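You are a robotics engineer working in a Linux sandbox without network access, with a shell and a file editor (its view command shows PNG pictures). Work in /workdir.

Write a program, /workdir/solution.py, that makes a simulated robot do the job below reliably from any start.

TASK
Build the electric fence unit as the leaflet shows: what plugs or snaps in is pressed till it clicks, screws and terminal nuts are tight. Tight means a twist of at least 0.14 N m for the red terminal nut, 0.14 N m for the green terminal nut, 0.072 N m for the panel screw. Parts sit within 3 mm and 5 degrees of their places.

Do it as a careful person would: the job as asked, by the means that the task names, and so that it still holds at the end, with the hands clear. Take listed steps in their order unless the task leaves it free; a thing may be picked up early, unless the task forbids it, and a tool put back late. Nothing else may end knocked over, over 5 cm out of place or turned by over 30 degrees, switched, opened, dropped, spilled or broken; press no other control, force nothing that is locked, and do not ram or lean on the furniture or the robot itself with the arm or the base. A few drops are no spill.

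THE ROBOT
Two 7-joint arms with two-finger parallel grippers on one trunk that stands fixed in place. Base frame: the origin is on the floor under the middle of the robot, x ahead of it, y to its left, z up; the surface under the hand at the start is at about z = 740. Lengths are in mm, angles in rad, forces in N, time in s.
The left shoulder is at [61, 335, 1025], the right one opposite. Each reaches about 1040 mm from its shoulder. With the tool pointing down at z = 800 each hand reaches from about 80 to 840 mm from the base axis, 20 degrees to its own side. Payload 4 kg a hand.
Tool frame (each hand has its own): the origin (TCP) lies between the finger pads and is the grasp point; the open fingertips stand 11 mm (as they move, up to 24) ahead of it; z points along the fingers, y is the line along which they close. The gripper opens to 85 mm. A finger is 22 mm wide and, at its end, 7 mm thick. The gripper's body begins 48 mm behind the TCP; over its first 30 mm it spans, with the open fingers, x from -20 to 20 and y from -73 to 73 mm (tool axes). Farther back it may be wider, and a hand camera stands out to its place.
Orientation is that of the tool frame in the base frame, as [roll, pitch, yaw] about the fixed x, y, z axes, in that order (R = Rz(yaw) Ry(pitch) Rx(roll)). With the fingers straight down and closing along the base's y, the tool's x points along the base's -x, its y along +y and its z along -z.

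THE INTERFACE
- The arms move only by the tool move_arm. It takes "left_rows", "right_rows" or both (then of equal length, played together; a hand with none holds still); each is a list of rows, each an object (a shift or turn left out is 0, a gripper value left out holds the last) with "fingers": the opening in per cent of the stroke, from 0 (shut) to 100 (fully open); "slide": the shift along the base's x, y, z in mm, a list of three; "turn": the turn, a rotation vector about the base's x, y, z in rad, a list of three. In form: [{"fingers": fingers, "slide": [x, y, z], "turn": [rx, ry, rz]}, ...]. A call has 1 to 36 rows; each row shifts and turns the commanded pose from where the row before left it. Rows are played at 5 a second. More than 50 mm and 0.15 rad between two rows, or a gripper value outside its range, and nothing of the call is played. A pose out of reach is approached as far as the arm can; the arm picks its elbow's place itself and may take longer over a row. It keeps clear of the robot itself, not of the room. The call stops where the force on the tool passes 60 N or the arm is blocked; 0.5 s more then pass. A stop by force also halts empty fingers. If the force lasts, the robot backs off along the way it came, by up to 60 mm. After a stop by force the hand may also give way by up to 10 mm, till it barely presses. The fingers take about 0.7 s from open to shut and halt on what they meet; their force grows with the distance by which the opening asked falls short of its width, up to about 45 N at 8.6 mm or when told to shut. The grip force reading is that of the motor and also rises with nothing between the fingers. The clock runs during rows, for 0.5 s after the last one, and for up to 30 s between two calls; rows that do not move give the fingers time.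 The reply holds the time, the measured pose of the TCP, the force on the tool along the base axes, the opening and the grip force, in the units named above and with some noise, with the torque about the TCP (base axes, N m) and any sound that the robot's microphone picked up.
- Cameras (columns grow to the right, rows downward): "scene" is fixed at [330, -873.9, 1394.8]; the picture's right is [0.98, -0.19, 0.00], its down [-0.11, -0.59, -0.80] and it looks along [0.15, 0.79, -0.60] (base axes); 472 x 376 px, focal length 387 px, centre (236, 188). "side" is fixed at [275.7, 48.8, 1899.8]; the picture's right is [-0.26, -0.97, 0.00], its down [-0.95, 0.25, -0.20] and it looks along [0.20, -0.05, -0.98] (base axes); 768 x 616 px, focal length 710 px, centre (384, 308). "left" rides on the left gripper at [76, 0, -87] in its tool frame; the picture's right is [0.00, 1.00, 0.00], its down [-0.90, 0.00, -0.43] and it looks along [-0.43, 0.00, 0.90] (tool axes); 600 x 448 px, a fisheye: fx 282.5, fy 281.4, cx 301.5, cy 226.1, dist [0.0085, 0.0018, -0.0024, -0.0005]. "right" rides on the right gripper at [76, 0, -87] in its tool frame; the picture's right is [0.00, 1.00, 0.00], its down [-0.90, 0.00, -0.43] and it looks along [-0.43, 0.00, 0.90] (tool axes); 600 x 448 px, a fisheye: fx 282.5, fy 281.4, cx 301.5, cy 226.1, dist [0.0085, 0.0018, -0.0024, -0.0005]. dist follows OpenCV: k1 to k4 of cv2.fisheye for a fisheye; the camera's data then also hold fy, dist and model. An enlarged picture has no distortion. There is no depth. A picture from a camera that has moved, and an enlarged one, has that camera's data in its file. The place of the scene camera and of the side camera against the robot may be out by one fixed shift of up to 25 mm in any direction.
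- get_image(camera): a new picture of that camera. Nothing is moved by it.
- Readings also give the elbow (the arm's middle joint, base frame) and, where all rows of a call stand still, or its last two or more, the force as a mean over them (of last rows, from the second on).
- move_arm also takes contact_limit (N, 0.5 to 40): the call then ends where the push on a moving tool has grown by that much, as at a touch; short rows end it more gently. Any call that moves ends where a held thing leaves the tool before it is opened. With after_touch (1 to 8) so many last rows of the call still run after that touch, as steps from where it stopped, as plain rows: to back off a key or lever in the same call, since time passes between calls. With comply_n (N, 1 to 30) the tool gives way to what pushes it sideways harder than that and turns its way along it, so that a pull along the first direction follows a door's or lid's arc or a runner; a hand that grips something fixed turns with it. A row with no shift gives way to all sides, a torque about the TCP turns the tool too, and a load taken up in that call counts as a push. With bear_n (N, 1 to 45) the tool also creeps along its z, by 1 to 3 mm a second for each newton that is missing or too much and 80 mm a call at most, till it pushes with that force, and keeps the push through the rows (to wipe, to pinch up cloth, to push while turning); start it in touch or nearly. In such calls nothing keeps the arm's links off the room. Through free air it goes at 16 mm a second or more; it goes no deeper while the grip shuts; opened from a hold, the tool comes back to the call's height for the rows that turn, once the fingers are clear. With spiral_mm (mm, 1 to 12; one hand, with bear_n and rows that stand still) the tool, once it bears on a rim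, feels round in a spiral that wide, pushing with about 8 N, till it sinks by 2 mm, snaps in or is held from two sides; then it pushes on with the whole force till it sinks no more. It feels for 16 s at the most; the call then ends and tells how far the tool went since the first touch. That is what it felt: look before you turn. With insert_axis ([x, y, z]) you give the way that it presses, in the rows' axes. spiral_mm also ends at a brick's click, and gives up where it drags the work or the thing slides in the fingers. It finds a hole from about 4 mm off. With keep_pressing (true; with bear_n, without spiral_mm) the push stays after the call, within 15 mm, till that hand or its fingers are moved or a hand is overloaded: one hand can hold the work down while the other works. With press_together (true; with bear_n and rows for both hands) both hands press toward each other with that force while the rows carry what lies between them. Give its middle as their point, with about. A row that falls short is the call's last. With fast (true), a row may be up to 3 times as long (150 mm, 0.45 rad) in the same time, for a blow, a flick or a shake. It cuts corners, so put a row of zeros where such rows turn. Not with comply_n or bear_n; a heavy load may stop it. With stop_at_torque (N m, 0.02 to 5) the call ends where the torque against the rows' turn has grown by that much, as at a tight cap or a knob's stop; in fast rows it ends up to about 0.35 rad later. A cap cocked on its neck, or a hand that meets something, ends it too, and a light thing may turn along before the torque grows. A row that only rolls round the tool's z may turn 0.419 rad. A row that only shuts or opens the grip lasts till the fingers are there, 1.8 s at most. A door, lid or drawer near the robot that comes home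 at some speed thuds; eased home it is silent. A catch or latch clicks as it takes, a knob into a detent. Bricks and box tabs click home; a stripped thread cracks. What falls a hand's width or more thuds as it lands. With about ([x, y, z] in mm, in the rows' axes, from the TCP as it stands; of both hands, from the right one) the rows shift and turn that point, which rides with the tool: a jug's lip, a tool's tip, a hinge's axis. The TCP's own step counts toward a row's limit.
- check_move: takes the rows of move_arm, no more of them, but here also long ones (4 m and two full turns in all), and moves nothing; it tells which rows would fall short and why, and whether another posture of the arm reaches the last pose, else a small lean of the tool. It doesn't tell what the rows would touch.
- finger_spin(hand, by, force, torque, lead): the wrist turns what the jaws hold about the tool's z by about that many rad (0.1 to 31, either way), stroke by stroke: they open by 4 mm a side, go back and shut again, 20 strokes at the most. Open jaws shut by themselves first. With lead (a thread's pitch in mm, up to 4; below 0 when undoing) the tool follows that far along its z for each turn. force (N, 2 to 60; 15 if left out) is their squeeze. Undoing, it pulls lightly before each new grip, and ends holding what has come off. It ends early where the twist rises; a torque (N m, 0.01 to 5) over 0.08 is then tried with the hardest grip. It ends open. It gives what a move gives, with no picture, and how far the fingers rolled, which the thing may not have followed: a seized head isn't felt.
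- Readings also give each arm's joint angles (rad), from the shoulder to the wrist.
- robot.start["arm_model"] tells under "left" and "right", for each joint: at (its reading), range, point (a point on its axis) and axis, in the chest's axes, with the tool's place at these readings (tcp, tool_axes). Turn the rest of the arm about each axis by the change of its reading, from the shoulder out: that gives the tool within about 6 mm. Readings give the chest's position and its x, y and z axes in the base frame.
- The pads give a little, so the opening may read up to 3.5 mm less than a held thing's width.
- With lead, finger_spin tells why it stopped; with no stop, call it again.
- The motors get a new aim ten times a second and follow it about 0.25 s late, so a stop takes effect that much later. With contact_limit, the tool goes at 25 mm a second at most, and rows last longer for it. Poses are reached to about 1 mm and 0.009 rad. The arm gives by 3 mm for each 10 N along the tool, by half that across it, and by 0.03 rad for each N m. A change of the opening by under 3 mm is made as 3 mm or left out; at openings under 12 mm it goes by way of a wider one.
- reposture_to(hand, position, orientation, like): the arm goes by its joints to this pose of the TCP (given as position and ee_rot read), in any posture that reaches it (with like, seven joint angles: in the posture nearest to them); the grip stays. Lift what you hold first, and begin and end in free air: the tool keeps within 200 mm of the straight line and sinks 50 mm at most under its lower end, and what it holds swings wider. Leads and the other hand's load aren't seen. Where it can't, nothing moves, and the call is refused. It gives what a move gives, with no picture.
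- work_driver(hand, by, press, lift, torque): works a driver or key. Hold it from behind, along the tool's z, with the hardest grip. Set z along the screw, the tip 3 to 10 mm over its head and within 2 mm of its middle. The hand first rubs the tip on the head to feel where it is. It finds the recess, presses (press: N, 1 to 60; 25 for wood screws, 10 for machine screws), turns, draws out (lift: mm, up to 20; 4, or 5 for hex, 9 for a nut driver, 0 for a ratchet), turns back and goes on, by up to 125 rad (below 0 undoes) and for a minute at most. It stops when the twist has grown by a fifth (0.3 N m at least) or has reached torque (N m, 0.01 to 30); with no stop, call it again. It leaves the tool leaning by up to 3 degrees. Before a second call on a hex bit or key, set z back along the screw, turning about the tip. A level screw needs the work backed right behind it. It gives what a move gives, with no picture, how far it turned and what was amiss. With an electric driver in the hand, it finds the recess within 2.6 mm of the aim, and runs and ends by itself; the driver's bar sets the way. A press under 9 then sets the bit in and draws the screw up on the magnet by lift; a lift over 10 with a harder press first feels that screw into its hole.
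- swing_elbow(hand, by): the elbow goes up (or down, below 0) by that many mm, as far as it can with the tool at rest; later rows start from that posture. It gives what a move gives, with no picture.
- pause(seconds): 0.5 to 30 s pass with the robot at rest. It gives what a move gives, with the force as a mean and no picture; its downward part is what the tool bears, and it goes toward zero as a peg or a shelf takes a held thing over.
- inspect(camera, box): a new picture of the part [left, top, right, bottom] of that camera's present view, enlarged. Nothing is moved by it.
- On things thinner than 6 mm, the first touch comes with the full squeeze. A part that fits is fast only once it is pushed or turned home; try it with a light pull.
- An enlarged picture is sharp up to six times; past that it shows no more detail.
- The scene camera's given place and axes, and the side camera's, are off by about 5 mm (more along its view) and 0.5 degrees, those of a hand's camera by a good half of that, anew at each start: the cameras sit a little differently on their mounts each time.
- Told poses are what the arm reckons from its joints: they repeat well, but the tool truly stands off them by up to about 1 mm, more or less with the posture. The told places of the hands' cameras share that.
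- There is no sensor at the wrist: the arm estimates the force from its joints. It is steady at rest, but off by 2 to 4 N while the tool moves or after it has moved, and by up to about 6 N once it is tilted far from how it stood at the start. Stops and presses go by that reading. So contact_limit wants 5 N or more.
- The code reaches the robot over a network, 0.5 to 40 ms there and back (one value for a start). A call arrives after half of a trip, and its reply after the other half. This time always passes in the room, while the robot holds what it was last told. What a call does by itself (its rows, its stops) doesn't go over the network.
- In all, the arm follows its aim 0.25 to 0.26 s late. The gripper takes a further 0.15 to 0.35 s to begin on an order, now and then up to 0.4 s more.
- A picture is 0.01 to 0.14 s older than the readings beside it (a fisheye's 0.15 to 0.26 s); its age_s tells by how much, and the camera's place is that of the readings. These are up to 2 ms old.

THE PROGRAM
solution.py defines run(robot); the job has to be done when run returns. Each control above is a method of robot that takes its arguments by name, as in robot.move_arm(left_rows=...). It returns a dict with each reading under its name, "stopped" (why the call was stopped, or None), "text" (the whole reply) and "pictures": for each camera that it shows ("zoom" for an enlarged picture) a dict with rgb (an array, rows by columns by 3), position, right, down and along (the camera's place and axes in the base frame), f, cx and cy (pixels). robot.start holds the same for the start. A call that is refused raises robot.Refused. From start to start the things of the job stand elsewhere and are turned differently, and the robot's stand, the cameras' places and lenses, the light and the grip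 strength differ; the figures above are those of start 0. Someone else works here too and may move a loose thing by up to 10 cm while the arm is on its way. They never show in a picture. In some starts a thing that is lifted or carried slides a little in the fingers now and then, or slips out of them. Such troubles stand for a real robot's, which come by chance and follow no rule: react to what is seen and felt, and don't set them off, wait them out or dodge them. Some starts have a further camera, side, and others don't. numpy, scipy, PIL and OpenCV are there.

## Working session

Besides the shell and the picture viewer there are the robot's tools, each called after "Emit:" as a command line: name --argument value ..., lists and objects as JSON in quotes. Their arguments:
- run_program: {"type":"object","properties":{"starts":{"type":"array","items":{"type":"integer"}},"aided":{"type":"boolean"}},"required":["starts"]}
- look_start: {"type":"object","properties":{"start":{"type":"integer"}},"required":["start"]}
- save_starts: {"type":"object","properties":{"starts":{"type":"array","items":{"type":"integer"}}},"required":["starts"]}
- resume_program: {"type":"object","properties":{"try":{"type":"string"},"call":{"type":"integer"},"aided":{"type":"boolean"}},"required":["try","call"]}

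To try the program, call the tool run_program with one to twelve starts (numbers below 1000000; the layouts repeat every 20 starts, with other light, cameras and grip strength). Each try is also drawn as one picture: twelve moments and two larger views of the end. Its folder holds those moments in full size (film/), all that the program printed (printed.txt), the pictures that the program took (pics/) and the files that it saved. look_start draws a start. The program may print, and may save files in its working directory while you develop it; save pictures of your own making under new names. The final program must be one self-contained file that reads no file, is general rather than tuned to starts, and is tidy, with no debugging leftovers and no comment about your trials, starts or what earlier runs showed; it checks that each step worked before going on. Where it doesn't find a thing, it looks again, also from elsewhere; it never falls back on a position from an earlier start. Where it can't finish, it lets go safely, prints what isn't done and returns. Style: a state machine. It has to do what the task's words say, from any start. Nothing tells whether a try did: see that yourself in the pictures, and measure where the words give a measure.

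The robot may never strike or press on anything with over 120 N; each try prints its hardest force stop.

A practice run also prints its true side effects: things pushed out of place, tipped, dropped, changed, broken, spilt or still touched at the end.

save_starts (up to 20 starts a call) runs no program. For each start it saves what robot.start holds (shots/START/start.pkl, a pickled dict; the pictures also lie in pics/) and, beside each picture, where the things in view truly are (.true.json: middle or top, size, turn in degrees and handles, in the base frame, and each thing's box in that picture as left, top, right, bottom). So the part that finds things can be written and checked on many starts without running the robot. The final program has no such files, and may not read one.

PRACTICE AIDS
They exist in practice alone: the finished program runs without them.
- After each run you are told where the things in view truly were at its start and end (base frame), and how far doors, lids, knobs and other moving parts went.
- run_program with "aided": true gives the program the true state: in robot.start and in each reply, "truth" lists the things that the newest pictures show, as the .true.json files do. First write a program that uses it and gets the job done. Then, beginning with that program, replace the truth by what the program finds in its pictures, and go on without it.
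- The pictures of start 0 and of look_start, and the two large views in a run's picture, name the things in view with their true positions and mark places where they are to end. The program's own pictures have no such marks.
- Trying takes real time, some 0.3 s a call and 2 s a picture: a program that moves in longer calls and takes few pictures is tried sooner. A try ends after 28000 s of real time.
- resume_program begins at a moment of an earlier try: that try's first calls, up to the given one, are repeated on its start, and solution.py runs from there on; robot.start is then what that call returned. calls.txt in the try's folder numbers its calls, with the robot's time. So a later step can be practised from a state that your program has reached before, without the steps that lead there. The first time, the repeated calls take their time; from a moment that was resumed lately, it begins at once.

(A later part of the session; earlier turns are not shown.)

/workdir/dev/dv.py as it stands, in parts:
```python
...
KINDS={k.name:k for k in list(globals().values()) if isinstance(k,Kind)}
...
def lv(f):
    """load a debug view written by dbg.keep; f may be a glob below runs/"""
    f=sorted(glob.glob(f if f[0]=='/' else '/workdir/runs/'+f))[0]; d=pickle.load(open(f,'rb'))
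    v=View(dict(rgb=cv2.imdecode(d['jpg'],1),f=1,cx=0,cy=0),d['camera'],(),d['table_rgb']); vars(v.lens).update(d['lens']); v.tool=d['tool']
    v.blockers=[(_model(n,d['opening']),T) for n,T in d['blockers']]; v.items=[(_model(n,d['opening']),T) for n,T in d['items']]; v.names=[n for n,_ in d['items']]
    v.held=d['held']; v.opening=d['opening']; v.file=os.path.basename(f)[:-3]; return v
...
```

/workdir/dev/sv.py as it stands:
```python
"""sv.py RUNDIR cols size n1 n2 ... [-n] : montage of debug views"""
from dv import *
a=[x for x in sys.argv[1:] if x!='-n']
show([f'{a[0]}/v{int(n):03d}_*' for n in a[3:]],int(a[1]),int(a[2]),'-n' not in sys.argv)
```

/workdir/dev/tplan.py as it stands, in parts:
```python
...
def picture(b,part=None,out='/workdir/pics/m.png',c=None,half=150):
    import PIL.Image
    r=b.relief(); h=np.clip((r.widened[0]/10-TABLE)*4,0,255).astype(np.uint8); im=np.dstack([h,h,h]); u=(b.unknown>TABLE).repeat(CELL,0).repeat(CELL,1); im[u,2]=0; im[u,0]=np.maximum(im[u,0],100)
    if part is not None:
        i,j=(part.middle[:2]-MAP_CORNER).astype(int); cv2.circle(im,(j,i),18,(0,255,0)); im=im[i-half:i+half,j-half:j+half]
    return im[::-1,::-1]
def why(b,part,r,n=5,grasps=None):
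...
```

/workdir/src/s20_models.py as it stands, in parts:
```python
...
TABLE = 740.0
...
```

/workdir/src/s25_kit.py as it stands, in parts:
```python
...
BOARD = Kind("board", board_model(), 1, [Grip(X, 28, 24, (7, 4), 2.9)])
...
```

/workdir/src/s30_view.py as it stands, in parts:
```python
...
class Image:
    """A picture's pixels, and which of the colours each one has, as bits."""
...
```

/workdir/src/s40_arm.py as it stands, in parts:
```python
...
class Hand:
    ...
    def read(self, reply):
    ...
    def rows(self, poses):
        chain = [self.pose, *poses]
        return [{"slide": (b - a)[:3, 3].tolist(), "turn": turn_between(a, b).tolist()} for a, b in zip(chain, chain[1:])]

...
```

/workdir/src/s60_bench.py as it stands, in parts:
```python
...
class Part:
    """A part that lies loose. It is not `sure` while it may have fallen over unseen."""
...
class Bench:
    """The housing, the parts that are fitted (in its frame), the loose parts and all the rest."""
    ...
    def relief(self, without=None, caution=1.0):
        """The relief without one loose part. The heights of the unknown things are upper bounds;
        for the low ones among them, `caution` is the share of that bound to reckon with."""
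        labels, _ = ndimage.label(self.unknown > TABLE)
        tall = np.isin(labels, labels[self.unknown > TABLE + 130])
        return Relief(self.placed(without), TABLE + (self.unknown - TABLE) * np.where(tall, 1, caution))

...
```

```bash
cd /workdir/runs; grep -v "^      ~" 029_start119/log.txt | grep -n "" | sed -n '/choose knob/,+75p' | cut -c1-200
```

```text
629:987 == choose knob [real 1616 cpu 152 MB 499]
630:987 == sight knob
631:990   sight [ 1.39 -0.45  0.38] 0.0 lean 0 0.96
632:990 == prepare knob
633:990   holds 112 60 60
634:990   plan left direct cost 0.5 grasp 0.0 22.2 lean [-0.01 -0.05  0.  ] [0. 0. 0.]
635:990 == approach knob
636:992   hover [-0.36 -0.81 -0.72] -0.0 0.84
637:999 == take knob
638:1001 == carry knob
639:1006 DROP knob [ -73.69 -150.56  114.63] table
640:1006 SETBACK dropped
641:1006 == recover knob
642:1010 == search knob
643:1010 TRUTH None
644:1017 sighting knob [590.64   2.36 748.1 ] 0 0.7 doubt 0.0 
645:1017 stock knob [590.64   2.36 739.7 ] 0 0 0.7
646:1017 == choose knob [real 1660 cpu 154 MB 499]
647:1017 == sight knob
648:1025     rest 0 score 0.67 edges 811 z 1.2 worth 3.57
649:1025     rest 91 score 0.38 edges 633 z 0.4 worth 1.92
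650:1025     rest 91 score 0.3 edges 611 z 0.2 worth 1.47
651:1025     rest 91 score 0.34 edges 605 z 0.5 worth 1.7
652:1025     rest 91 score 0.26 edges 802 z 0.0 worth 1.38
653:1025     rest 180 score 0.62 edges 606 z 1.3 worth 3.07
654:1025   sight [-0.06  0.06 -0.82] -0.0 lean 0 0.67
655:1025 == prepare knob
656:1025   holds 51 60 36
657:1025   plan left direct cost 1.8 grasp 1.2 22.2 lean [ 0.03 -0.36  0.  ] [0. 0. 0.]
658:1025 == approach knob
659:1029   hover [-0.12 -1.24  1.12] 0.0 0.86
660:1034 == take knob
661:1035 SETBACK the fingers shut to 0.0 mm on the knob
662:1035 == recover knob
663:1039 == search knob
664:1046 sighting knob [552.13 -56.55 748.04] 0 0.83 doubt 0.0 
665:1046 stock knob [552.12 -56.55 739.64] 0 0 0.83
666:1046 == survey knob
667:1083 == choose knob [real 1794 cpu 163 MB 499]
668:1083 == sight knob
669:1102     rest 0 score 0.62 edges 845 z 0.6 worth 3.32
670:1102     rest 91 score 0.27 edges 768 z 0.5 worth 1.4
671:1102     rest 91 score 0.29 edges 769 z 0.2 worth 1.5
672:1102     rest 91 score 0.28 edges 758 z 0.1 worth 1.46
673:1102     rest 91 score 0.28 edges 764 z 0.4 worth 1.46
674:1102     rest 180 score 0.54 edges 622 z 1.1 worth 2.71
675:1102   sight [-1.39  0.87 -0.21] -0.0 lean 0 0.62
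676:1102 == prepare knob
677:1102   holds 104 60 60
678:1102   plan right direct cost 0.9 grasp 0.0 22.2 lean [ 0.15 -0.13  0.  ] [-0.  0.  0.]
679:1102 == approach knob
680:1108   hover [ 0.88 -0.24  0.06] -0.0 0.83
681:1113 == take knob
682:1115 == carry knob
683:1119 == align knob
684:1120   in hand [ 0.72 -0.54 -0.14] raw -0.4 [ 0.1   0.   -0.14] 0.96 0.41
685:1120   parent [-0.89  0.42 -0.09] 0.64 0.84
686:1124 == insert knob
687:1128   touch 1.0 True
688:1130   pressed 0 -0.9 1 [ 0.85  0.38 -0.9 ]
689:1130 == release knob
690:1133 == secure knob
691:1133 == verify knob
692:1135   parent [ 0.57 -0.05  0.18] 0.56 0.94
693:1135   verify knob [0.08 0.3  0.  ] [ 0.29 -0.01  0.  ] 0.79
694:1135 == choose black rocker [real 1867 cpu 167 MB 499]
695:1135 == sight black rocker
696:1137   sight [-0.16  0.76  0.09] 0.8 lean 0 0.83
697:1137 == prepare black rocker
698:1137   holds 355 35 26
699:1141   plan left direct cost 1.9 grasp 1.6 24 lean [ 0.   -0.05  0.  ] [0. 0. 0.]
700:1141 == approach black rocker
701:1145   hover [ 1.35 -0.05 -0.47] -0.2 0.81
702:1151 == take black rocker
703:1153 == carry black rocker
704:1158 DROP black rocker [-202.86 -162.32  122.56] table
```

```bash
cd /workdir/runs; cat > /workdir/dev/lg <<'EOF'
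#!/bin/bash
# lg RUN t0 t1 [all]: log lines between two sim times
python3 - "$@" <<'PY'
import sys,re
r,t0,t1=sys.argv[1],float(sys.argv[2]),float(sys.argv[3]); al=len(sys.argv)>4
t=0
for l in open(f'/workdir/runs/{r}/log.txt'):
    m=re.match(r'\s*~?([\d.]+) ',l)
    if m: t=float(m.group(1))
    if t0<=t<=t1 and (al or not l.startswith('      ~')): print(re.sub(r"'truth': \[.*\]\}\]",'',l.rstrip())[:210])
PY
EOF
chmod +x /workdir/dev/lg; /workdir/dev/lg 029_start74 90 330 | grep -v stock | head -50; echo; /workdir/dev/lg 029_start66 0 2000 | grep -B8 -A14 "met something"; /workdir/dev/lg 029_start119 1158 1400 | grep -v " rest " | head -90
```

```text
100 == choose transformer [real 305 cpu 39 MB 503]
100 MODE T1
100 == sight board
133   sight [-0.34  0.78 -0.06] -0.0 lean 0 0.64
133 == prepare board
133   holds 0 104 0
133   holds 0 104 0
133   holds 0 104 0
133 SETBACK no hand can take the board to its seat
133 == recover board
137 == search board
145 sighting board [509.65 382.5  755.32] 0 0.59 doubt 0.0
145 sighting board [509.65 382.5  755.33] 0 0.59 doubt 0.0 taken
145 sighting board [509.65 382.5  755.33] 0 0.59 doubt 0.0 taken
145 sighting board [509.65 382.5  755.32] 0 0.59 doubt 0.0 taken
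145 == choose board [real 369 cpu 44 MB 503]
145 == sight board
148   sight [-0.01  0.07 -0.17] 0.1 lean 0 0.68
148 == prepare board
148   holds 0 104 0
148   holds 0 104 0
148   holds 0 104 0
148 SETBACK no hand can take the board to its seat
148 == recover board
150 == search board
158 sighting board [509.38 382.43 755.37] 0 0.59 doubt 0.0
158 sighting board [509.38 382.43 755.37] 0 0.59 doubt 0.0 taken
158 sighting board [509.38 382.43 755.36] 0 0.59 doubt 0.0 taken
158 == survey board
199 == choose board [real 538 cpu 54 MB 503]
199 == sight board
211   sight [ 0.15 -0.36 -0.21] -0.1 lean 0 0.62
211 == prepare board
211   holds 14 104 0
211   plan left via [542. 342.] tilt 0 cost 7.5 grasp 1.2 28 lean [ 5.43 -2.44  0.  ] [0. 6. 0.]
211 == approach board
216   hover [ 0.09  0.47 -0.29] 0.1 0.59
228 == take board
231 == carry board
239 DROP board [-166.74  417.51  281.01] table
239 SETBACK dropped
239 == recover board
242 == search board
242 TRUTH (array([-204.22,  398.99,   15.88]), [485.0, 349.0, 756.0], -73.0, 0)
251 sighting board [484.92 349.   755.59] 0 0.63 doubt 0.0
251 sighting board [484.91 349.   755.6 ] 0 0.63 doubt 0.0 taken
251 sighting board [484.9  349.02 755.61] 0 0.62 doubt 0.0 taken
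251 sighting board [484.91 349.   755.59] 0 0.62 doubt 0.0 taken
251 == choose board [real 608 cpu 56 MB 503]
251 == sight board

192 == choose battery [real 426 cpu 42 MB 497]
192 == sight battery
199   sight [-0.04  0.61 -0.59] -0.1 lean 0 0.92
199 == prepare battery
199   holds 346 64 64
199   plan left direct cost 2.6 grasp 0.8 38 lean [-1.47 -5.7   0.  ] [-6. -0.  0.]
199 == approach battery
202   hover [ 0.31 -0.22 -0.13] 0.0 0.85
204 SETBACK the fingers met something beside the battery
204 == recover battery
207 == search battery
213 sighting battery [492.46 292.01 766.05] 180 0.74 doubt 0.0
213 stock battery [492.66 292.07 793.85] 132 180 0.74
213 sighting battery [498.67 290.11 774.77] 90 0.5 doubt 0.0 taken
213 sighting battery [559.94 342.72 758.85] 90 0.28 doubt 0.0
213 sighting battery [550.8  342.35 767.95] 171 0.27 doubt 0.0
213 sighting battery [553.8  362.37 759.16] 89 0.24 doubt 0.0 taken
213 sighting battery [544.92 359.33 767.74] 171 0.23 doubt 0.0 taken
213 sighting battery [560.93 355.27 767.87] 170 0.22 doubt 0.0
213 == choose battery [real 468 cpu 45 MB 497]
213 == sight battery
227     rest 0 score 0.78 edges 1226 z 0.6 worth 4.61
227     rest 0 score 0.78 edges 1227 z 0.6 worth 4.61
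1158 DROP black rocker [-202.86 -162.32  122.56] table
1158 SETBACK dropped
1158 == recover black rocker
1162 == search black rocker
1162 TRUTH (array([-787.58, 1083.67, -728.  ]), [-158.0, 1226.0, 12.0], -92.0, 78)
1168 sighting black rocker [439.47 -87.19 751.85] 0 0.05 doubt 0.0
1168 sighting black rocker [605.89 192.35 748.49] 79 0.0 doubt 0.0 taken
1168 == survey black rocker
1206 sighting black rocker [ 421.76 -305.09  751.89] 0 0.8 doubt 0.0 taken
1206 sighting black rocker [607.68 806.55 751.47] 79 0.31 doubt 0.0
1206 stock black rocker [613.53 796.48 749.28] 120 79 0.31
1206 sighting black rocker [463.91 485.5  751.91] 79 0.23 doubt 0.0 taken
1206 sighting black rocker [ 877.3  -126.84  751.52] 79 0.22 doubt 0.0 taken
1206 sighting black rocker [ 697.76 -326.03  751.96] 0 0.18 doubt 0.0 taken
1206 sighting black rocker [379.52 573.69 751.45] 79 0.17 doubt 0.0
1206 sighting black rocker [ 884.99 -150.64  751.84] 180 0.16 doubt 0.0 taken
1206 sighting black rocker [456.58 484.63 748.51] 79 0.15 doubt 0.0 taken
1206 sighting black rocker [ 644.81 -396.85  751.35] 79 0.15 doubt 0.0
1206 sighting black rocker [453.48 481.6  748.55] 79 0.11 doubt 0.0 taken
1206 sighting black rocker [ 624.8  -516.24  751.88] 180 0.05 doubt 0.2
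1206 sighting black rocker [596.38 179.3  751.44] 79 0.0 doubt 0.0 taken
1206 sighting black rocker [597.7  178.03 751.44] 79 0.0 doubt 0.0 taken
1206 sighting black rocker [597.32 215.52 751.44] 79 0.0 doubt 0.0 taken
1206 sighting black rocker [602.11 157.91 748.49] 79 0.0 doubt 0.0 taken
1206 sighting black rocker [599.67 139.06 751.44] 79 0.0 doubt 0.0 taken
1206 sighting black rocker [598.4  196.46 751.85] 180 0.0 doubt 0.0 taken
1206 sighting black rocker [600.27 196.63 751.85] 180 0.0 doubt 0.0 taken
1206 sighting black rocker [598.51 232.97 751.85] 0 0.0 doubt 0.0 taken
1206 sighting black rocker [562.56 167.37 751.44] 79 0.0 doubt 0.0 taken
1206 sighting black rocker [554.65 166.12 751.44] 79 0.0 doubt 0.0 taken
1206 sighting black rocker [659.97 210.6  748.49] 79 0.0 doubt 0.0 taken
1206 sighting black rocker [564.93 203.97 751.44] 79 0.0 doubt 0.0 taken
1206 sighting black rocker [552.34 214.73 751.85] 180 0.0 doubt 0.0 taken
1206 sighting black rocker [554.1  176.95 751.44] 79 0.0 doubt 0.0 taken
1206 sighting black rocker [553.3  138.16 751.44] 79 0.0 doubt 0.0 taken
1206 sighting black rocker [550.02 138.18 751.44] 79 0.0 doubt 0.0
1206 sighting black rocker [660.96 162.68 751.85] 180 0.0 doubt 0.0 taken
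1206 sighting black rocker [ 625.37 -400.1   751.98] 180 -0.05 doubt 0.2
1206 sighting black rocker [ 453.61 -391.66  748.57] 79 -0.11 doubt 0.2
1206 sighting black rocker [ 457.35 -388.06  748.51] 79 -0.11 doubt 0.2
1206 sighting black rocker [956.16  53.35 751.97] 180 -0.11 doubt 0.2
1206 == choose black rocker [real 2024 cpu 180 MB 499]
1206 == sight black rocker
1219   sight [ 0.03  0.6  -0.49] -0.1 lean 0 0.82
1219 == prepare black rocker
1219   holds 360 35 26
1222   plan left direct cost 2.8 grasp 0.8 24 lean [-2.14 -5.7   0.  ] [-6.   -0.06  0.  ]
1222 == approach black rocker
1227   hover [ 0.76 -0.41 -0.22] -0.2 0.95
1231 == take black rocker
1234 == carry black rocker
1241 == align black rocker
1242   in hand [-2.33 -0.28  3.27] raw 3.4 [ 0.42 -0.24  0.33] 0.23 0.13
1242 SETBACK the black rocker is not seen in the fingers
1242 == recover black rocker
1243 == put_back black rocker
1260 == sight black rocker
1278   sight [-1.17  2.45  0.31] -178.9 lean 0 0.87
1278 == prepare black rocker
1278   holds 351 35 26
1286   plan left direct cost 2.8 grasp 0.8 24 lean [-1.9  -5.69  0.  ] [-6.   -0.06  0.  ]
1286 == approach black rocker
1291   hover [ 1.07 -0.67 -0.79] -0.4 0.93
1298 == take black rocker
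1300 == carry black rocker
1308 == align black rocker
1308   in hand [0.14 1.32 3.69] raw 2.9 [ 1.93 -0.06 -3.28] 0.44 0.51
1308   parent [ 0.94 -0.58 -0.21] 0.24 0.83
1312 == insert black rocker
1313   touch 20.4 False
1313 == withdraw black rocker
1314 == align black rocker
1315   in hand [-0.29 -4.9  -2.72] raw -2.7 [-11.77   1.34  -0.42] 0.39 0.61
1315   parent [ 0.   -0.17 -0.08] 0.26 0.84
1317 == insert black rocker
1318   touch 16.5 False
1318 == withdraw black rocker
1319 == align black rocker
1320   in hand [-0.26  0.34 -0.34] raw -1.5 [0.86 1.83 0.17] 0.65 0.43
1320   parent [-0.05  0.14 -0.37] 0.24 0.83
1322 == insert black rocker
1324   touch 16.2 False
1324 == withdraw black rocker
1325 == align black rocker
1325   in hand [-0.27  0.67 -0.53] raw -2.5 [1.69 1.75 0.6 ] 0.72 0.72
1325   parent [-0.17 -0.03 -0.28] 0.25 0.84
1327 == insert black rocker
1330   touch 15.0 False
1331   pressed 0 14.9 0 [ 0.11  0.12 14.89]
1350   pressed 2.5 3.3 0 [-3.69 -0.68  3.29]
```

```bash
cd /workdir/runs; /workdir/dev/lg 029_start66 199 205 all; /workdir/dev/lg 029_start119 1227 1243 all; ls 029_start119 | grep -E "blackrocker" | tr '\n' ' '
```

```text
      ~199.3 l [485.1 247.3 926.3] F [-1.9  1.4  2.7] w 85.1 tw -0.0 q [-0.1  0.5 -0.4  1.7  0.2  1.  -0.2] {}
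199   sight [-0.04  0.61 -0.59] -0.1 lean 0 0.92
199 == prepare battery
199   holds 346 64 64
199   plan left direct cost 2.6 grasp 0.8 38 lean [-1.47 -5.7   0.  ] [-6. -0.  0.]
199 == approach battery
      ~201.5 l [518.6 241.3 847.5] F [-1.8  0.   0.7] w 46.5 tw -0.1 q [-0.1  0.6 -0.4  1.8  0.3  0.7 -0.2] {}
202   hover [ 0.31 -0.22 -0.13] 0.0 0.85
      ~204.0 l [519.5 242.1 816.3] F [-0.3  0.6  2. ] w 46.5 tw -0.1 q [-0.   0.6 -0.3  1.9  0.3  0.6 -0.2] {'stopped': "stopped in row 9 (left hand): the force on the tool changed by as much as was asked; the 
204 SETBACK the fingers met something beside the battery
204 == recover battery
      ~1227.1 l [ 420.5 -303.4  816.8] F [-0.6  1.7  0.4] w 31.7 tw 0.7 q [ 1.   1.2 -0.3  0.5  0.4  1.3 -0.8] {}
1227   hover [ 0.76 -0.41 -0.22] -0.2 0.95
      ~1228.5 l [ 419.8 -304.3  816.9] F [-0.9  1.2  1.9] w 31.7 tw 0.7 q [ 1.   1.2 -0.3  0.5  0.4  1.3 -0.8] {}
      ~1231.2 l [ 420.3 -304.3  778.3] F [0.3 2.8 1.6] w 31.7 tw 0.7 q [ 1.   1.3 -0.3  0.5  0.4  1.3 -0.8] {}
1231 == take black rocker
      ~1232.3 l [ 420.3 -304.2  779.2] F [0.  2.2 1.2] w 24.0 tw 0.7 q [ 1.   1.3 -0.3  0.5  0.4  1.3 -0.8] {}
      ~1233.5 l [ 419.5 -304.6  798.8] F [-0.7  1.5 -0.1] w 24.0 tw 0.7 q [ 1.   1.2 -0.3  0.5  0.4  1.3 -0.8] {}
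1234 == carry black rocker
      ~1235.2 l [ 420.6 -304.7  896.9] F [ 0.5  1.5 -0.1] w 24.0 tw 0.7 q [ 1.   1.2 -0.3  0.3  0.3  1.5 -0.8] {}
      ~1239.8 l [587.6 183.7 896.9] F [0.  1.  2.5] w 21.1 tw -1.3 q [-0.2  0.8 -0.8  1.4  0.5  1.1  1. ] {}
      ~1240.9 l [588.  183.2 883.3] F [-0.6  0.9  2.5] w 21.1 tw -1.3 q [-0.2  0.8 -0.8  1.4  0.5  1.1  1. ] {}
1241 == align black rocker
      ~1241.6 l [588.1 183.5 883.6] F [-0.6  0.9  2.6] w 21.1 tw -1.3 q [-0.2  0.8 -0.8  1.4  0.5  1.1  1. ] {}
1242   in hand [-2.33 -0.28  3.27] raw 3.4 [ 0.42 -0.24  0.33] 0.23 0.13
1242 SETBACK the black rocker is not seen in the fingers
1242 == recover black rocker
1243 == put_back black rocker
v106_sight_blackrocker.vw v107_hidden_blackrocker.vw v108_search_blackrocker.vw v109_search_blackrocker.vw v110_search_blackrocker.vw v111_search_blackrocker.vw v112_sight_blackrocker.vw v113_sight_blackrocker.vw v114_sight_blackrocker.vw v115_hover_blackrocker.vw v116_held_blackrocker.vw v117_sight_blackrocker.vw v118_sight_blackrocker.vw v119_sight_blackrocker.vw v120_hover_blackrocker.vw v121_held_blackrocker.vw v122_parent_blackrocker.vw v123_parent_blackrocker.vw v124_parent_blackrocker.vw v125_parent_blackrocker.vw v126_verify_blackrocker.vw v245_sight_blackrocker.vw v246_hover_blackrocker.vw v247_search_blackrocker.vw v248_search_blackrocker.vw v249_search_blackrocker.vw v250_search_blackrocker.vw v251_survey_blackrocker.vw v252_survey_blackrocker.vw v253_survey_blackrocker.vw v254_survey_blackrocker.vw v255_survey_blackrocker.vw v256_survey_blackrocker.vw v257_survey_blackrocker.vw v258_survey_blackrocker.vw v259_survey_blackrocker.vw v260_survey_blackrocker.vw v261_survey_blackrocker.vw v262_survey_blackrocker.vw v263_survey_blackrocker.vw v264_survey_blackrocker.vw v265_survey_blackrocker.vw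 v266_survey_blackrocker.vw v267_survey_blackrocker.vw v268_survey_blackrocker.vw v269_survey_blackrocker.vw v270_survey_blackrocker.vw v271_survey_blackrocker.vw v272_survey_blackrocker.vw v273_survey_blackrocker.vw v274_survey_blackrocker.vw v275_survey_blackrocker.vw v276_survey_blackrocker.vw v277_survey_blackrocker.vw v278_survey_blackrocker.vw v279_survey_blackrocker.vw v280_survey_blackrocker.vw v281_survey_blackrocker.vw v282_survey_blackrocker.vw v283_survey_blackrocker.vw v284_survey_blackrocker.vw v285_survey_blackrocker.vw v286_survey_blackrocker.vw v287_sight_blackrocker.vw v288_hover_blackrocker.vw v289_held_blackrocker.vw v290_sight_blackrocker.vw v291_sight_blackrocker.vw v292_sight_blackrocker.vw v293_hover_blackrocker.vw v294_held_blackrocker.vw v295_parent_blackrocker.vw v296_parent_blackrocker.vw v297_held_blackrocker.vw v298_parent_blackrocker.vw v299_parent_blackrocker.vw v300_held_blackrocker.vw v301_parent_blackrocker.vw v302_parent_blackrocker.vw v303_held_blackrocker.vw v304_parent_blackrocker.vw v305_parent_blackrocker.vw v306_sight_blackrocker.vw v307_sight_blackrocker.vw v308_sight_blackrocker.vw v309_hover_blackrocker.vw v310_held_blackrocker.vw v311_parent_blackrocker.vw v312_parent_blackrocker.vw v313_parent_blackrocker.vw v314_parent_blackrocker.vw v315_verify_blackrocker.vw 
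```

```bash
cd /workdir/dev; python3 sv.py 029_start119 4 390 289 294 297 300 303 310 116 121; grep -A0 "~204.0" ../runs/029_start66/log.txt | cut -c1-420; /workdir/dev/lg 029_start119 1298 1309 all
```

```text
      ~204.0 l [519.5 242.1 816.3] F [-0.3  0.6  2. ] w 46.5 tw -0.1 q [-0.   0.6 -0.3  1.9  0.3  0.6 -0.2] {'stopped': "stopped in row 9 (left hand): the force on the tool changed by as much as was asked; the commanded pose now lies on the row's line, as far along as the tool got", 'stopped in row 9 (left hand)': "the force on the tool changed by as much as was asked; the commanded pose now lies on the row's line, a
1298 == take black rocker
      ~1299.0 l [ 420.3 -303.2  780. ] F [ 0.1 -0.5  3.5] w 24.0 tw 0.7 q [ 1.   1.3 -0.3  0.6  0.3  1.3 -0.8] {}
      ~1300.1 l [ 420.  -302.   798.9] F [ 0.   0.9 -0.4] w 24.0 tw 0.7 q [ 1.   1.2 -0.3  0.6  0.3  1.3 -0.8] {}
1300 == carry black rocker
      ~1301.9 l [ 419.5 -303.1  897.5] F [ 0.3  1.5 -0.7] w 24.0 tw 0.8 q [ 1.   1.2 -0.3  0.3  0.3  1.6 -0.8] {}
      ~1306.5 l [587.6 184.1 898. ] F [-0.8  0.5  1.9] w 22.8 tw -1.3 q [-0.2  0.8 -0.8  1.4  0.5  1.1  1. ] {}
      ~1307.6 l [587.6 183.  883.1] F [-1.5  0.7  1.9] w 22.8 tw -1.3 q [-0.2  0.8 -0.8  1.4  0.5  1.1  1. ] {}
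1308 == align black rocker
      ~1308.3 l [587.5 183.  883.5] F [-1.4  0.8  1.9] w 22.8 tw -1.3 q [-0.2  0.8 -0.8  1.4  0.5  1.1  1. ] {}
1308   in hand [0.14 1.32 3.69] raw 2.9 [ 1.93 -0.06 -3.28] 0.44 0.51
1308   parent [ 0.94 -0.58 -0.21] 0.24 0.83
```

View /workdir/pics/m.png

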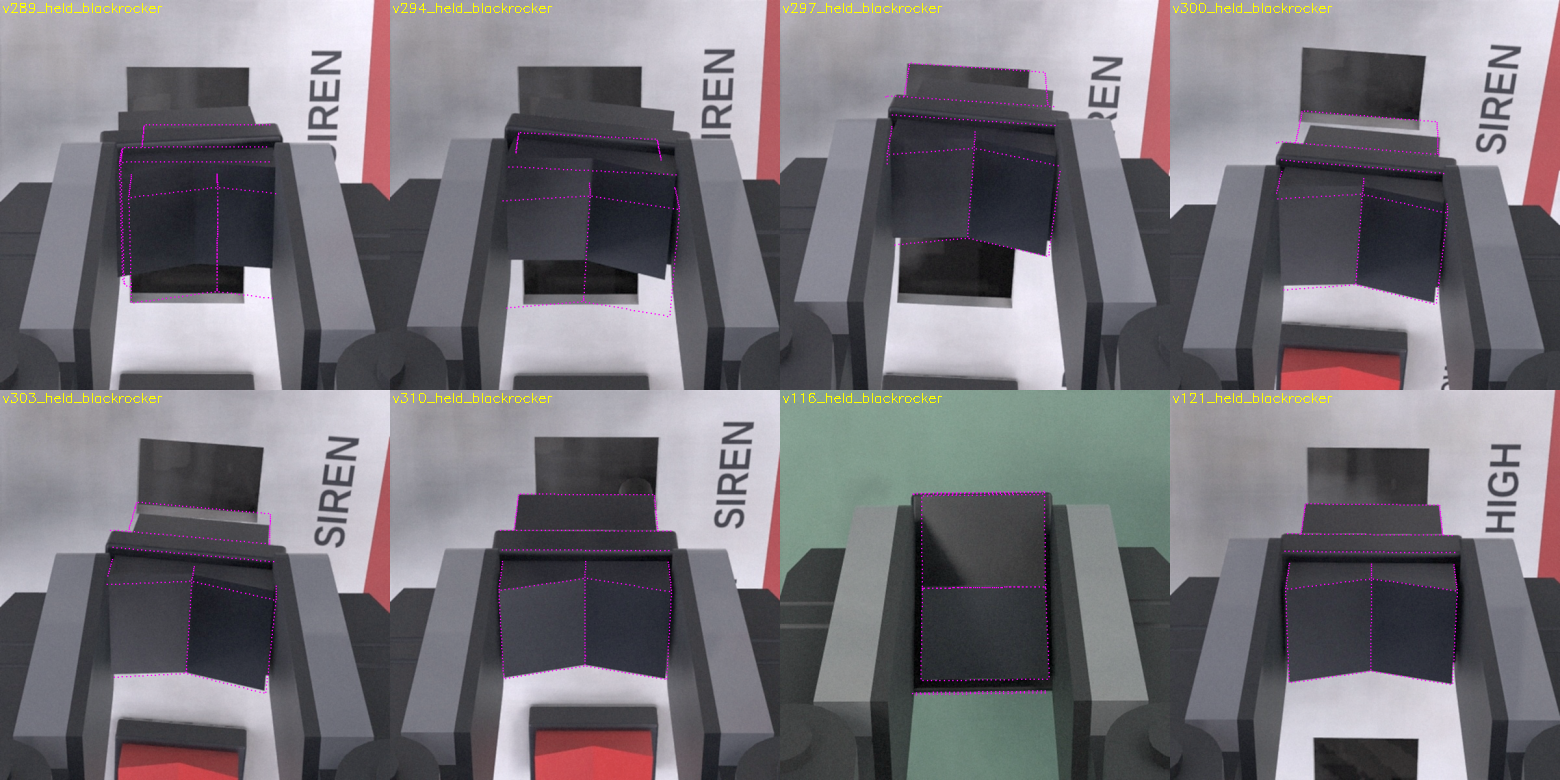

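```bash
cd /workdir/runs; python3 - <<'EOF'
import re,glob
import numpy as np
for f in sorted(glob.glob('02[4589]_start*/log.txt')):
    kind=None; out=[]; n=0; dropped=False; plan=''; w0=None; st=None; lastw=None
    for l in open(f):
        m=re.match(r'\d+ == (\w+) (.*?)( \[|$)',l)
        if m:
            st,kind=m.group(1),m.group(2)
            if st=='carry': n+=1; first=True; dropped=False; w0=lastw
            continue
        m=re.match(r'\s+~.* w ([\d.]+) ',l)
        if m: lastw=float(m.group(1))
        if 'DROP' in l: dropped=True
        m=re.match(r'\d+   in hand \[(.*?)\]',l)
        if m and first:
            first=False; s=np.array(m.group(1).split(),float)
            if lastw<2 or abs(lastw-w0)>0.7 or np.linalg.norm(s)>2.2: out.append(f"{kind}:{'DROP' if lastw<2 else s.round(1)} w{w0}>{lastw}")
    print(f[:-8],n,'; '.join(out))
EOF
```

```text
024_start20 21 yellow fuse:[-0.5 -1.6 -2.3] w18.9>18.9
024_start23 10 
024_start30 12 yellow fuse:[ 0.2 -1.2 -2.3] w18.9>18.9
025_start31 0 
025_start32 0 
025_start33 21 red fuse:[-0.2 -1.4 -2.2] w18.9>18.9; yellow fuse:[-0.4 -1.4 -2.3] w18.9>18.9
025_start34 0 
025_start35 0 
025_start36 21 yellow fuse:[ 0.  -1.  -2.4] w18.9>18.9; knob:[-0.2 -0.6 -2.4] w22.4>22.4
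025_start37 0 
025_start38 0 
025_start39 22 red fuse:[-0.5  2.7 -1.1] w18.7>18.7; panel:[ 2.5  2.4 -0.9] w15.8>15.8; black rocker:[ 0.1 -0.2 -1. ] w24.1>22.7; black rocker:[ 0.1  0.  -2.4] w23.8>23.8
025_start41 0 
025_start42 0 
025_start44 0 
028_start66 4 
028_start68 9 capacitor:[  0.8  -0.  -10.7] w30.0>30.0; capacitor:[ 0.5 -0.7 -2.6] w54.0>54.0; board:[ 0.6  0.1 -3.7] w28.1>28.1
028_start69 23 
028_start71 23 black rocker:[-0.4  0.1 -3.9] w24.0>20.7
028_start72 14 relay:[2.6 2.5 6.6] w23.2>23.2; relay:[ 3.6  3.  -0.2] w22.1>22.1; relay:[ 0.  -1.3  6.1] w22.1>22.1; red fuse:[-0.3 -1.3 -2.7] w18.8>18.8
028_start74 11 red fuse:[ 0.2  1.1 -3.5] w18.8>18.8
028_start77 23 transformer:[-1.1 -0.5  2. ] w49.9>49.9; black rocker:[-0.2 -0.2 10.3] w24.0>24.0
028_start78 20 
028_start81 11 
028_start82 4 
029_start100 12 
029_start103 12 panel:[ 0.6 -0.3 -2.7] w15.9>15.9
029_start104 25 
029_start105 9 panel:[ 0.4 -2.4  1.8] w16.0>18.2; panel:[-2.   3.   1.7] w16.0>18.2
029_start107 14 
029_start119 26 black rocker:[-2.3 -0.3  3.3] w24.0>21.1; black rocker:[0.1 1.3 3.7] w24.0>22.8
029_start66 10 
029_start72 9 
029_start74 17 red fuse:[-2.7 -0.5  0.1] w19.2>19.2; red fuse:[0.  1.7 7. ] w19.2>19.2; red fuse:[ 0.4 -0.2 -3.7] w18.8>18.8; red fuse:[ 0.7 -0.2  4.2] w19.2>19.2; relay:[ -0.6   0.6 -11.9] w22.0>22.0
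029_start82 6 
```

```bash
cd /workdir/runs; python3 - <<'EOF'
import re,glob
import numpy as np
for f in sorted(glob.glob('02[4589]_start*/log.txt')):
    st=None; rows=[]; cur=None
    for l in open(f):
        m=re.match(r'(\d+) == (\w+) (.*?)( \[|$)',l)
        if m:
            st,kind=m.group(2),m.group(3)
            if st=='take' and 'rocker' in kind: cur=[m.group(1),plan]; rows.append(cur)
            elif st not in('carry','take'): cur=None
            continue
        if '  plan ' in l: plan=re.sub(r'\s+',' ',re.sub(r'.*grasp','',l)).strip()
        m=re.match(r'\s+~\S+ . \[(.*?)\].* w ([\d.]+) ',l)
        if m and cur is not None: cur.append((float(m.group(1).split()[2]),float(m.group(2))))
    for r in rows:
        w=[x[1] for x in r[2:]]
        if len(w)>1 and (max(w)-min(w)>0.5 or 0): print(f[:-8],r[0],r[1],'z',r[2][0],w)
    if rows: print('   ',f[:-8],[ (r[1].split()[0],round(r[2][0]-740-(24.5 if r[2][1]>21 else 24.8),1)) for r in rows])
EOF
```

```text
    024_start20 [('0.0', 12.9), ('0.5', 13.1), ('0.0', 13.6), ('0.0', 12.8), ('1.2', 13.0)]
    025_start33 [('0.0', 12.1), ('0.0', 13.2), ('0.0', 13.5), ('0.0', 12.9)]
    025_start36 [('1.7', 14.7), ('0.0', 12.9), ('3.3', 14.9), ('0.5', 12.1), ('0.0', 13.4)]
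025_start39 1221 2.5 24 lean [-3.1 -5.18 0. ] [-6. 0.03 0. ] z 779.6 [24.1, 24.1, 24.1, 22.7]
    025_start39 [('4.3', 11.0), ('0.0', 16.3), ('0.5', 14.5), ('0.0', 14.2), ('2.5', 15.1), ('1.7', 14.2)]
    028_start69 [('0.5', 15.4), ('1.7', 14.2), ('0.0', 14.0), ('1.2', 11.3), ('2.0', 13.6)]
028_start71 1554 0.0 24 lean [-0.07 -0.05 0. ] [-0. 0. 0.] z 777.9 [24.0, 24.0, 24.0, 20.7, 20.7]
    028_start71 [('0.0', 13.1), ('0.0', 13.0), ('0.0', 13.0), ('0.0', 13.4)]
028_start77 1647 2.8 24 lean [-0.05 -0.12 0. ] [-0. -0. 0.] z 781.4 [20.8, 20.8, 20.8, 0.0]
028_start77 1823 1.6 24 lean [ 8.52 -8.54 0. ] [12. 0.11 0. ] z 779.8 [24.0, 24.0, 24.0, 0.0]
028_start77 2135 1.2 24 lean [ 0.18 -5.97 0. ] [-6. -0.06 0. ] z 778.5 [24.0, 24.0, 24.0, 0.0]
    028_start77 [('0.5', 10.2), ('0.0', 13.1), ('2.8', 16.6), ('0.0', 11.9), ('0.0', 13.6), ('1.6', 15.3), ('0.0', 2.1), ('0.0', 13.7), ('0.8', 14.7), ('1.2', 14.0), ('1.0', 4.7), ('0.5', 16.0), ('1.7', 14.4), ('0.5', 15.2)]
    028_start78 [('0.0', 14.4), ('1.6', 16.5), ('0.0', 13.0), ('0.0', 13.0)]
029_start100 215 1.3 18 lean [-0.03 0.09 0. ] [-0.07 -0.03 0. ] z 778.9 [17.7, 17.7, 17.7, 17.7, 31.6, 31.6, 0.0]
029_start100 351 0.0 24 lean [ 0.11 -0.15 0. ] [-0.07 -0.03 0. ] z 778.1 [24.0, 24.0, 24.0, 38.1, 38.1, 0.0]
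029_start100 524 1.2 24 lean [ 0.01 -0.05 0. ] [-0.07 -0.03 0. ] z 777.7 [24.0, 24.0, 24.0, 24.0, 38.1, 38.1, 0.0]
029_start100 624 0.0 24 lean [ 0.08 -0.18 0. ] [-0.07 -0.03 0. ] z 778.6 [24.0, 24.0, 24.0, 24.0, 38.1, 38.1, 0.0]
    029_start100 [('1.3', 14.1), ('0.0', 13.6), ('1.2', 13.2), ('0.0', 14.1)]
029_start103 239 0.0 24 lean [-0.14 -0.2 0. ] [-0.01 0. 0. ] z 780.9 [20.7, 20.7, 20.7, 20.7, 34.8, 34.8, 0.0]
029_start103 294 0.0 24 lean [-0.03 0.07 0. ] [-0.01 0. 0. ] z 777.4 [24.1, 24.1, 24.1, 24.1, 38.1, 38.1, 0.0]
029_start103 433 0.0 24 lean [-0.04 -0.08 0. ] [-0.01 0. 0. ] z 777.9 [24.1, 24.1, 24.1, 38.1, 38.1, 0.0]
029_start103 558 0.0 24 lean [-0.14 -0.04 0. ] [-0.01 0. 0. ] z 778.4 [24.1, 24.1, 24.1, 24.1, 38.1, 38.1, 0.0]
    029_start103 [('0.0', 16.1), ('0.0', 12.9), ('0.0', 13.4), ('0.0', 13.9)]
029_start107 1211 0.0 24 lean [0.08 0.11 0. ] [-0. -0. 0.] z 777.5 [24.0, 24.0, 24.0, 38.0, 38.0, 0.0]
    029_start107 [('0.0', 13.0), ('2.3', 3.9), ('0.0', 13.7)]
029_start119 526 0.5 18 lean [0. 0.06 0. ] [-0. 0. 0.] z 778.7 [17.5, 17.5, 17.5, 31.7, 31.7, 0.0]
029_start119 813 0.0 24 lean [-0.05 -0.07 0. ] [0. 0. 0.] z 777.9 [24.0, 24.0, 24.0, 37.9, 37.9, 0.0]
029_start119 1151 1.6 24 lean [ 0. -0.05 0. ] [0. 0. 0.] z 781.7 [20.9, 20.9, 20.9, 34.8, 34.8, 0.0]
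029_start119 1231 0.8 24 lean [-2.14 -5.7 0. ] [-6. -0.06 0. ] z 779.2 [24.0, 24.0, 24.0, 21.1, 21.1]
029_start119 1298 0.8 24 lean [-1.9 -5.69 0. ] [-6. -0.06 0. ] z 780.0 [24.0, 24.0, 24.0, 22.8, 22.8]
    029_start119 [('0.5', 13.9), ('0.5', 4.6), ('0.0', 13.6), ('0.0', 13.4), ('1.0', 4.5), ('0.5', 4.1), ('0.0', 13.4), ('1.6', 16.9), ('0.8', 14.7), ('0.8', 15.5), ('0.8', 15.3)]
```

```bash
cd /workdir/runs; /workdir/dev/lg 029_start103 228 241 all | cut -c1-190;  /workdir/dev/lg 029_start119 1141 1153 all | cut -c1-190; /workdir/dev/lg 028_start77 1635 1648 all | cut -c1-190; python3 - <<'EOF'
import re,glob,collections
import numpy as np
# stops by contact in the approach
n=0;s=[]
for f in sorted(glob.glob('02[89]_start*/log.txt')):
    st=None
    for l in open(f):
        m=re.match(r'(\d+) == (\w+) (.*?)( \[|$)',l)
        if m: st,kind=m.group(2),m.group(3); n+=st=='approach'; continue
        if st in('approach','carry') and "'stopped'" in l: s.append((f[:-8],st,kind,re.sub(r'\s+',' ',l[:130])))
print(n); [print(*x) for x in s]
EOF
```

```text
      ~231.4 r [706.7 -77.  827.6] F [ 1.   1.7 -0.1] w 32.6 tw 2.7 q [ 0.2  1.2 -0.7  0.6  0.7  1.5  2.5] {}
231   hover [ 0.32 -1.02  0.02] -0.3 0.97
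      ~232.8 r [706.7 -77.2 828. ] F [ 1.4  0.7 -0.8] w 32.6 tw 2.7 q [ 0.2  1.2 -0.7  0.6  0.7  1.4  2.5] {}
      ~234.1 r [706.5 -77.2 827.3] F [1.1 1.7 0.5] w 32.6 tw 2.7 q [ 0.2  1.2 -0.7  0.6  0.7  1.5  2.5] {}
      ~235.4 r [705.8 -77.3 827.4] F [-0.4  1.8 -0.8] w 32.6 tw 2.7 q [ 0.2  1.2 -0.7  0.6  0.7  1.4  2.5] {}
      ~238.6 r [706.5 -77.4 779. ] F [ 0.5 -0.1 -3. ] w 32.6 tw 2.7 q [ 0.2  1.3 -0.7  0.6  0.7  1.4  2.5] {}
239 == take red rocker
      ~239.7 r [706.8 -77.2 780.9] F [ 0.  -0.6  0. ] w 20.7 tw 2.7 q [ 0.2  1.3 -0.7  0.6  0.7  1.4  2.5] {}
      ~240.8 r [706.2 -76.6 798.9] F [ 1.5  1.1 -1.2] w 20.7 tw 2.7 q [ 0.2  1.3 -0.7  0.6  0.7  1.4  2.5] {}
241 == carry red rocker
      ~1141.3 r [ 330.6 -600.  1040.4] F [-0.4  2.6 -2.8] w 85.2 tw -0.0 q [-0.2  0.2  0.7  1.7 -0.1  1.3  0.2] {}
1141   plan left direct cost 1.9 grasp 1.6 24 lean [ 0.   -0.05  0.  ] [0. 0. 0.]
1141 == approach black rocker
      ~1145.4 l [422.3 -36.5 817.2] F [-0.4  3.   1. ] w 32.4 tw 0.3 q [ 0.7  0.7 -0.2  1.6  0.2  0.8 -0.4] {}
1145   hover [ 1.35 -0.05 -0.47] -0.2 0.81
      ~1146.8 l [422.3 -36.6 816.8] F [-0.7  1.   1.6] w 32.4 tw 0.3 q [ 0.7  0.7 -0.2  1.6  0.2  0.8 -0.4] {}
      ~1148.1 l [423.  -36.7 817.4] F [0.3 0.7 0. ] w 32.4 tw 0.3 q [ 0.7  0.7 -0.2  1.6  0.2  0.8 -0.4] {}
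      ~1150.8 l [423.3 -36.5 780.3] F [-1.1  1.3  1. ] w 32.4 tw 0.3 q [ 0.7  0.8 -0.2  1.6  0.2  0.8 -0.4] {}
1151 == take black rocker
      ~1151.9 l [423.4 -36.5 781.7] F [-1.5  0.9  2.9] w 20.9 tw 0.3 q [ 0.7  0.8 -0.2  1.6  0.2  0.8 -0.4] {}
      ~1153.0 l [422.8 -36.1 801. ] F [-0.5  1.3 -0.6] w 20.9 tw 0.3 q [ 0.7  0.8 -0.2  1.6  0.2  0.8 -0.4] {}
1153 == carry black rocker
1635 == secure red rocker
1635 == verify red rocker
      ~1635.7 l [637.8 192.6 871. ] F [ 1.5 -1.1 -1.3] w 28.8 tw -1.3 q [-0.1  0.9 -0.6  1.2  0.5  1.2  1. ]
      ~1637.0 l [637.6 193.  916.5] F [ 0.5 -0.9  0.2] w 85.2 tw -1.3 q [-0.1  0.9 -0.7  1.1  0.5  1.3  1. ]
1637   parent [ 0.45 -0.33 -0.35] 0.46 0.83
1637   verify red rocker [0.02 0.27 0.  ] [ 0.29 -0.1  -0.36] 0.96
1637 == choose black rocker [real 2896 cpu 112 MB 505]
1637 == sight black rocker
      ~1640.2 l [527.  -19.1 877.8] F [ 1.3 -0.9  0.1] w 85.2 tw -0.0 q [ 0.4  0.8 -0.4  1.2  0.3  1.2 -0.2]
1640   sight [ 0.19  1.2  -0.08] -0.9 lean 0 0.83
1640 == prepare black rocker
1640   holds 278 29 14
1640   plan left direct cost 3.7 grasp 2.8 24 lean [-0.05 -0.12  0.  ] [-0. -0.  0.]
1640 == approach black rocker
      ~1642.6 l [555.4 -41.3 841.7] F [ 0.2 -1.5 -1. ] w 32.4 tw 0.1 q [ 0.5  0.9 -0.4  1.1  0.3  1.2 -0.3]
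1643   hover [-0.1  -0.46  0.44] 0.0 0.96
      ~1646.6 l [555.1 -41.3 780.7] F [ 1.   0.2 -0.7] w 32.4 tw 0.1 q [ 0.5  1.  -0.3  1.1  0.3  1.  -0.3]
1647 == take black rocker
      ~1647.7 l [555.5 -41.2 781.4] F [ 1.8 -0.5  0.9] w 20.8 tw 0.1 q [ 0.5  1.  -0.3  1.1  0.3  1.  -0.3]
296
028_start68 carry capacitor  ~236.3 l [515.1 396.1 900.2] F [-2.9 -0.5 -1.2] w 0.0 tw 0.7 q [-0.3 0.5 -0.3 1.8 0.3 0.8 -0.9] {'stopped': 'stopped in 
028_start71 carry yellow fuse  ~466.2 r [ 416.1 -314.7 809.9] F [ 0.4 0.8 -0.5] w 0.0 tw 1.5 q [-0.4 0.6 -0.7 2.1 0.7 0.6 0.9] {'stopped': 'stopped 
028_start74 carry transformer  ~148.8 r [ 872.6 -516.5 849. ] F [-1.2 -0.2 -4.2] w 44.0 tw -0.3 q [-0.3 1.2 -0.4 0.5 0.5 1. -0.4] {'stopped': 'stoppe
028_start74 carry transformer  ~191.5 r [ 875. -518.5 853.6] F [-0.4 -1. -5.7] w 44.0 tw -0.3 q [-0.3 1.2 -0.3 0.5 0.5 1. -0.4] {'stopped': 'stoppe
028_start77 carry black rocker  ~1652.4 l [603.4 73.2 881.4] F [ 1. -1.6 -1.8] w 0.0 tw 1.2 q [ 0.4 0.8 -0.1 1.1 0.1 1.2 -1.2] {'stopped': 'stopped in
028_start77 carry black rocker  ~1828.3 r [613. 3.8 895.7] F [-2. -1.4 0.3] w 0.0 tw 0.7 q [ 0.3 0.9 -0.4 1.1 0.2 1.1 0.6] {'stopped': 'stopped in
028_start77 carry black rocker  ~2143.0 l [643.9 256.2 888.1] F [ 0.2 -1. -1.9] w 0.0 tw -1.1 q [-0.1 0.8 -0.5 1.2 0.3 1.1 0.9] {'stopped': 'stopped i
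029_start104 carry relay  ~904.9 r [ 445. -615.7 798.5] F [0.1 0.2 3.4] w 22.0 tw -2.1 q [ 0.1 1. 0.7 1.5 0. 1. -2. ] {'stopped': "stopped i
029_start105 carry panel  ~551.8 l [543.3 5.3 904.2] F [ 0. -0.5 -2.7] w 16.0 tw 2.2 q [ 0.4 0.8 -0.4 1.2 0.3 1.2 -2.4] {'stopped': "stopped in
029_start66 approach battery  ~204.0 l [519.5 242.1 816.3] F [-0.3 0.6 2. ] w 46.5 tw -0.1 q [-0. 0.6 -0.3 1.9 0.3 0.6 -0.2] {'stopped': "stopped i
029_start66 carry battery  ~247.8 l [494.3 291.2 879.4] F [-1.2 -0.3 0.1] w 0.0 tw -0.1 q [-0.2 0.6 -0.4 1.7 0.3 1. -0.1] {'stopped': 'stopped in
```

```bash
cd /workdir/runs; /workdir/dev/lg 029_start74 96 134 all | grep -v stock | cut -c1-250; ls 029_start74/state* | head -4; cd ../dev; cat > lst.py <<'EOF'
from tplan import *
import zlib
def lstate(f):
    st=pickle.loads(zlib.decompress(open(sorted(glob.glob('/workdir/runs/'+f))[0],'rb').read()))
    b=Bench(); b.housing,b.rack,b.table,b.unknown=st['housing'],st['rack'],st['table'],st['unknown']; b.clutter=st.get('clutter',b.unknown>TABLE)
    b.fitted=[(KINDS[n],T) for n,T in st['fitted']]; b.loose=[Part(KINDS[n],T,s) for n,T,s in st['loose']]; return b
EOF
python3 - <<'EOF'
from lst import *
import PIL.Image
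ims=[]
for f in ('029_start74/state_0100*','029_start74/state_0199*','029_start74/state_0198*'):
    try: b=lstate(f)
    except IndexError: continue
    p=[p for p in b.loose if p.kind is BOARD][0]; ims.append(cv2.resize(picture(b,p),(450,450))); why(b,p,b.relief(p,0.6))
v=lv('029_start74/v*_sight_board*'); ims.append(cv2.resize(v.rgb,(450,450)))
PIL.Image.fromarray(np.hstack(ims)).save('/workdir/pics/m.png')
EOF
```

```text
      ~96.2 r [ 533.6 -475.3 1018. ] F [-2.3 -0.8 -0.3] w 85.2 tw 0.0 q [-0.6  0.5 -0.6  1.3  0.3  1.4 -0.2] {}
      ~98.2 r [ 696.5 -474.  1018. ] F [-0.6  0.5  1.3] w 85.2 tw -0.0 q [-0.3  1.  -0.5  0.5  0.4  1.7 -0.1] {}
      ~100.0 r [ 788.1 -463.7 1003. ] F [-0.7 -0.2 -0.1] w 85.2 tw 0.0 q [-0.3  1.  -0.5  0.5  0.4  1.4 -0.1] {}
100 == choose transformer [real 305 cpu 39 MB 503]
100 MODE T1
100 == sight board
      ~131.0 r [ 330.  -600.2 1040.1] F [-0.4 -1.   0.3] w 85.2 tw 0.0 q [-1.2  0.2 -0.5  1.7  0.1  1.3 -0.1] {}
      ~133.4 l [477.7 378.  941.7] F [-1.2  1.1  0.1] w 85.2 tw 0.0 q [-0.3  0.4 -0.2  1.7  0.1  1.  -0.1] {}
133   sight [-0.34  0.78 -0.06] -0.0 lean 0 0.64
133 == prepare board
133   holds 0 104 0
133   holds 0 104 0
133   holds 0 104 0
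133 SETBACK no hand can take the board to its seat
133 == recover board
029_start74/state_0100.0_00.z
029_start74/state_0144.9_11.z
029_start74/state_0199.0_11.z
029_start74/state_0250.8_11.z
    w28 lean[0.04 0.13 0.  ] yaw65 ['l'] hit91.9 tool[-11.   18.   23.5] at[-13.02  14.72  20.1 ]
    w28 lean[0.04 0.13 0.  ] yaw65 ['l'] hit94.9 tool[-11.   18.   23.5] at[-13.02  14.72  17.1 ]
    w28 lean[ 36.34 -16.67   0.  ] yaw-115 ['r', 'l'] hit95.9 tool[ 11.  -21.8  23.5] at[-16.07  17.14  24.08]
    w28 lean[ 36.34 -16.67   0.  ] yaw65 ['l'] hit95.9 tool[-11.   21.8  23.5] at[-16.07  17.14  24.08]
    w28 lean[ 27.27 -12.47   0.  ] yaw-115 ['r', 'l'] hit97.0 tool[ 11.  -21.8  23.5] at[-16.06  17.18  23.04]
    w28 lean[ 5.41 -2.45  0.  ] yaw65 ['l'] hit-16.7 tool[-7.3 30.7 18.5] at[-26.15  16.56  25.13]
    w28 lean[10.86 -4.97  0.  ] yaw65 ['l'] hit-16.5 tool[ 11.  -25.5  23.5] at[ 17.64 -22.57  16.5 ]
    w28 lean[18.11 -8.34  0.  ] yaw65 ['l'] hit-14.3 tool[ 11.  -25.5  23.5] at[ 18.1  -21.58  14.34]
    w28 lean[ 36.25 -16.76   0.  ] yaw-115 ['r', 'l'] hit-9.8 tool[-11.   25.5  23.5] at[ 19.74 -18.02   9.79]
    w28 lean[ 27.18 -12.55   0.  ] yaw65 ['l'] hit-9.4 tool[101. -25. -88.] at[ -37.8  -141.03   63.  ]
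```

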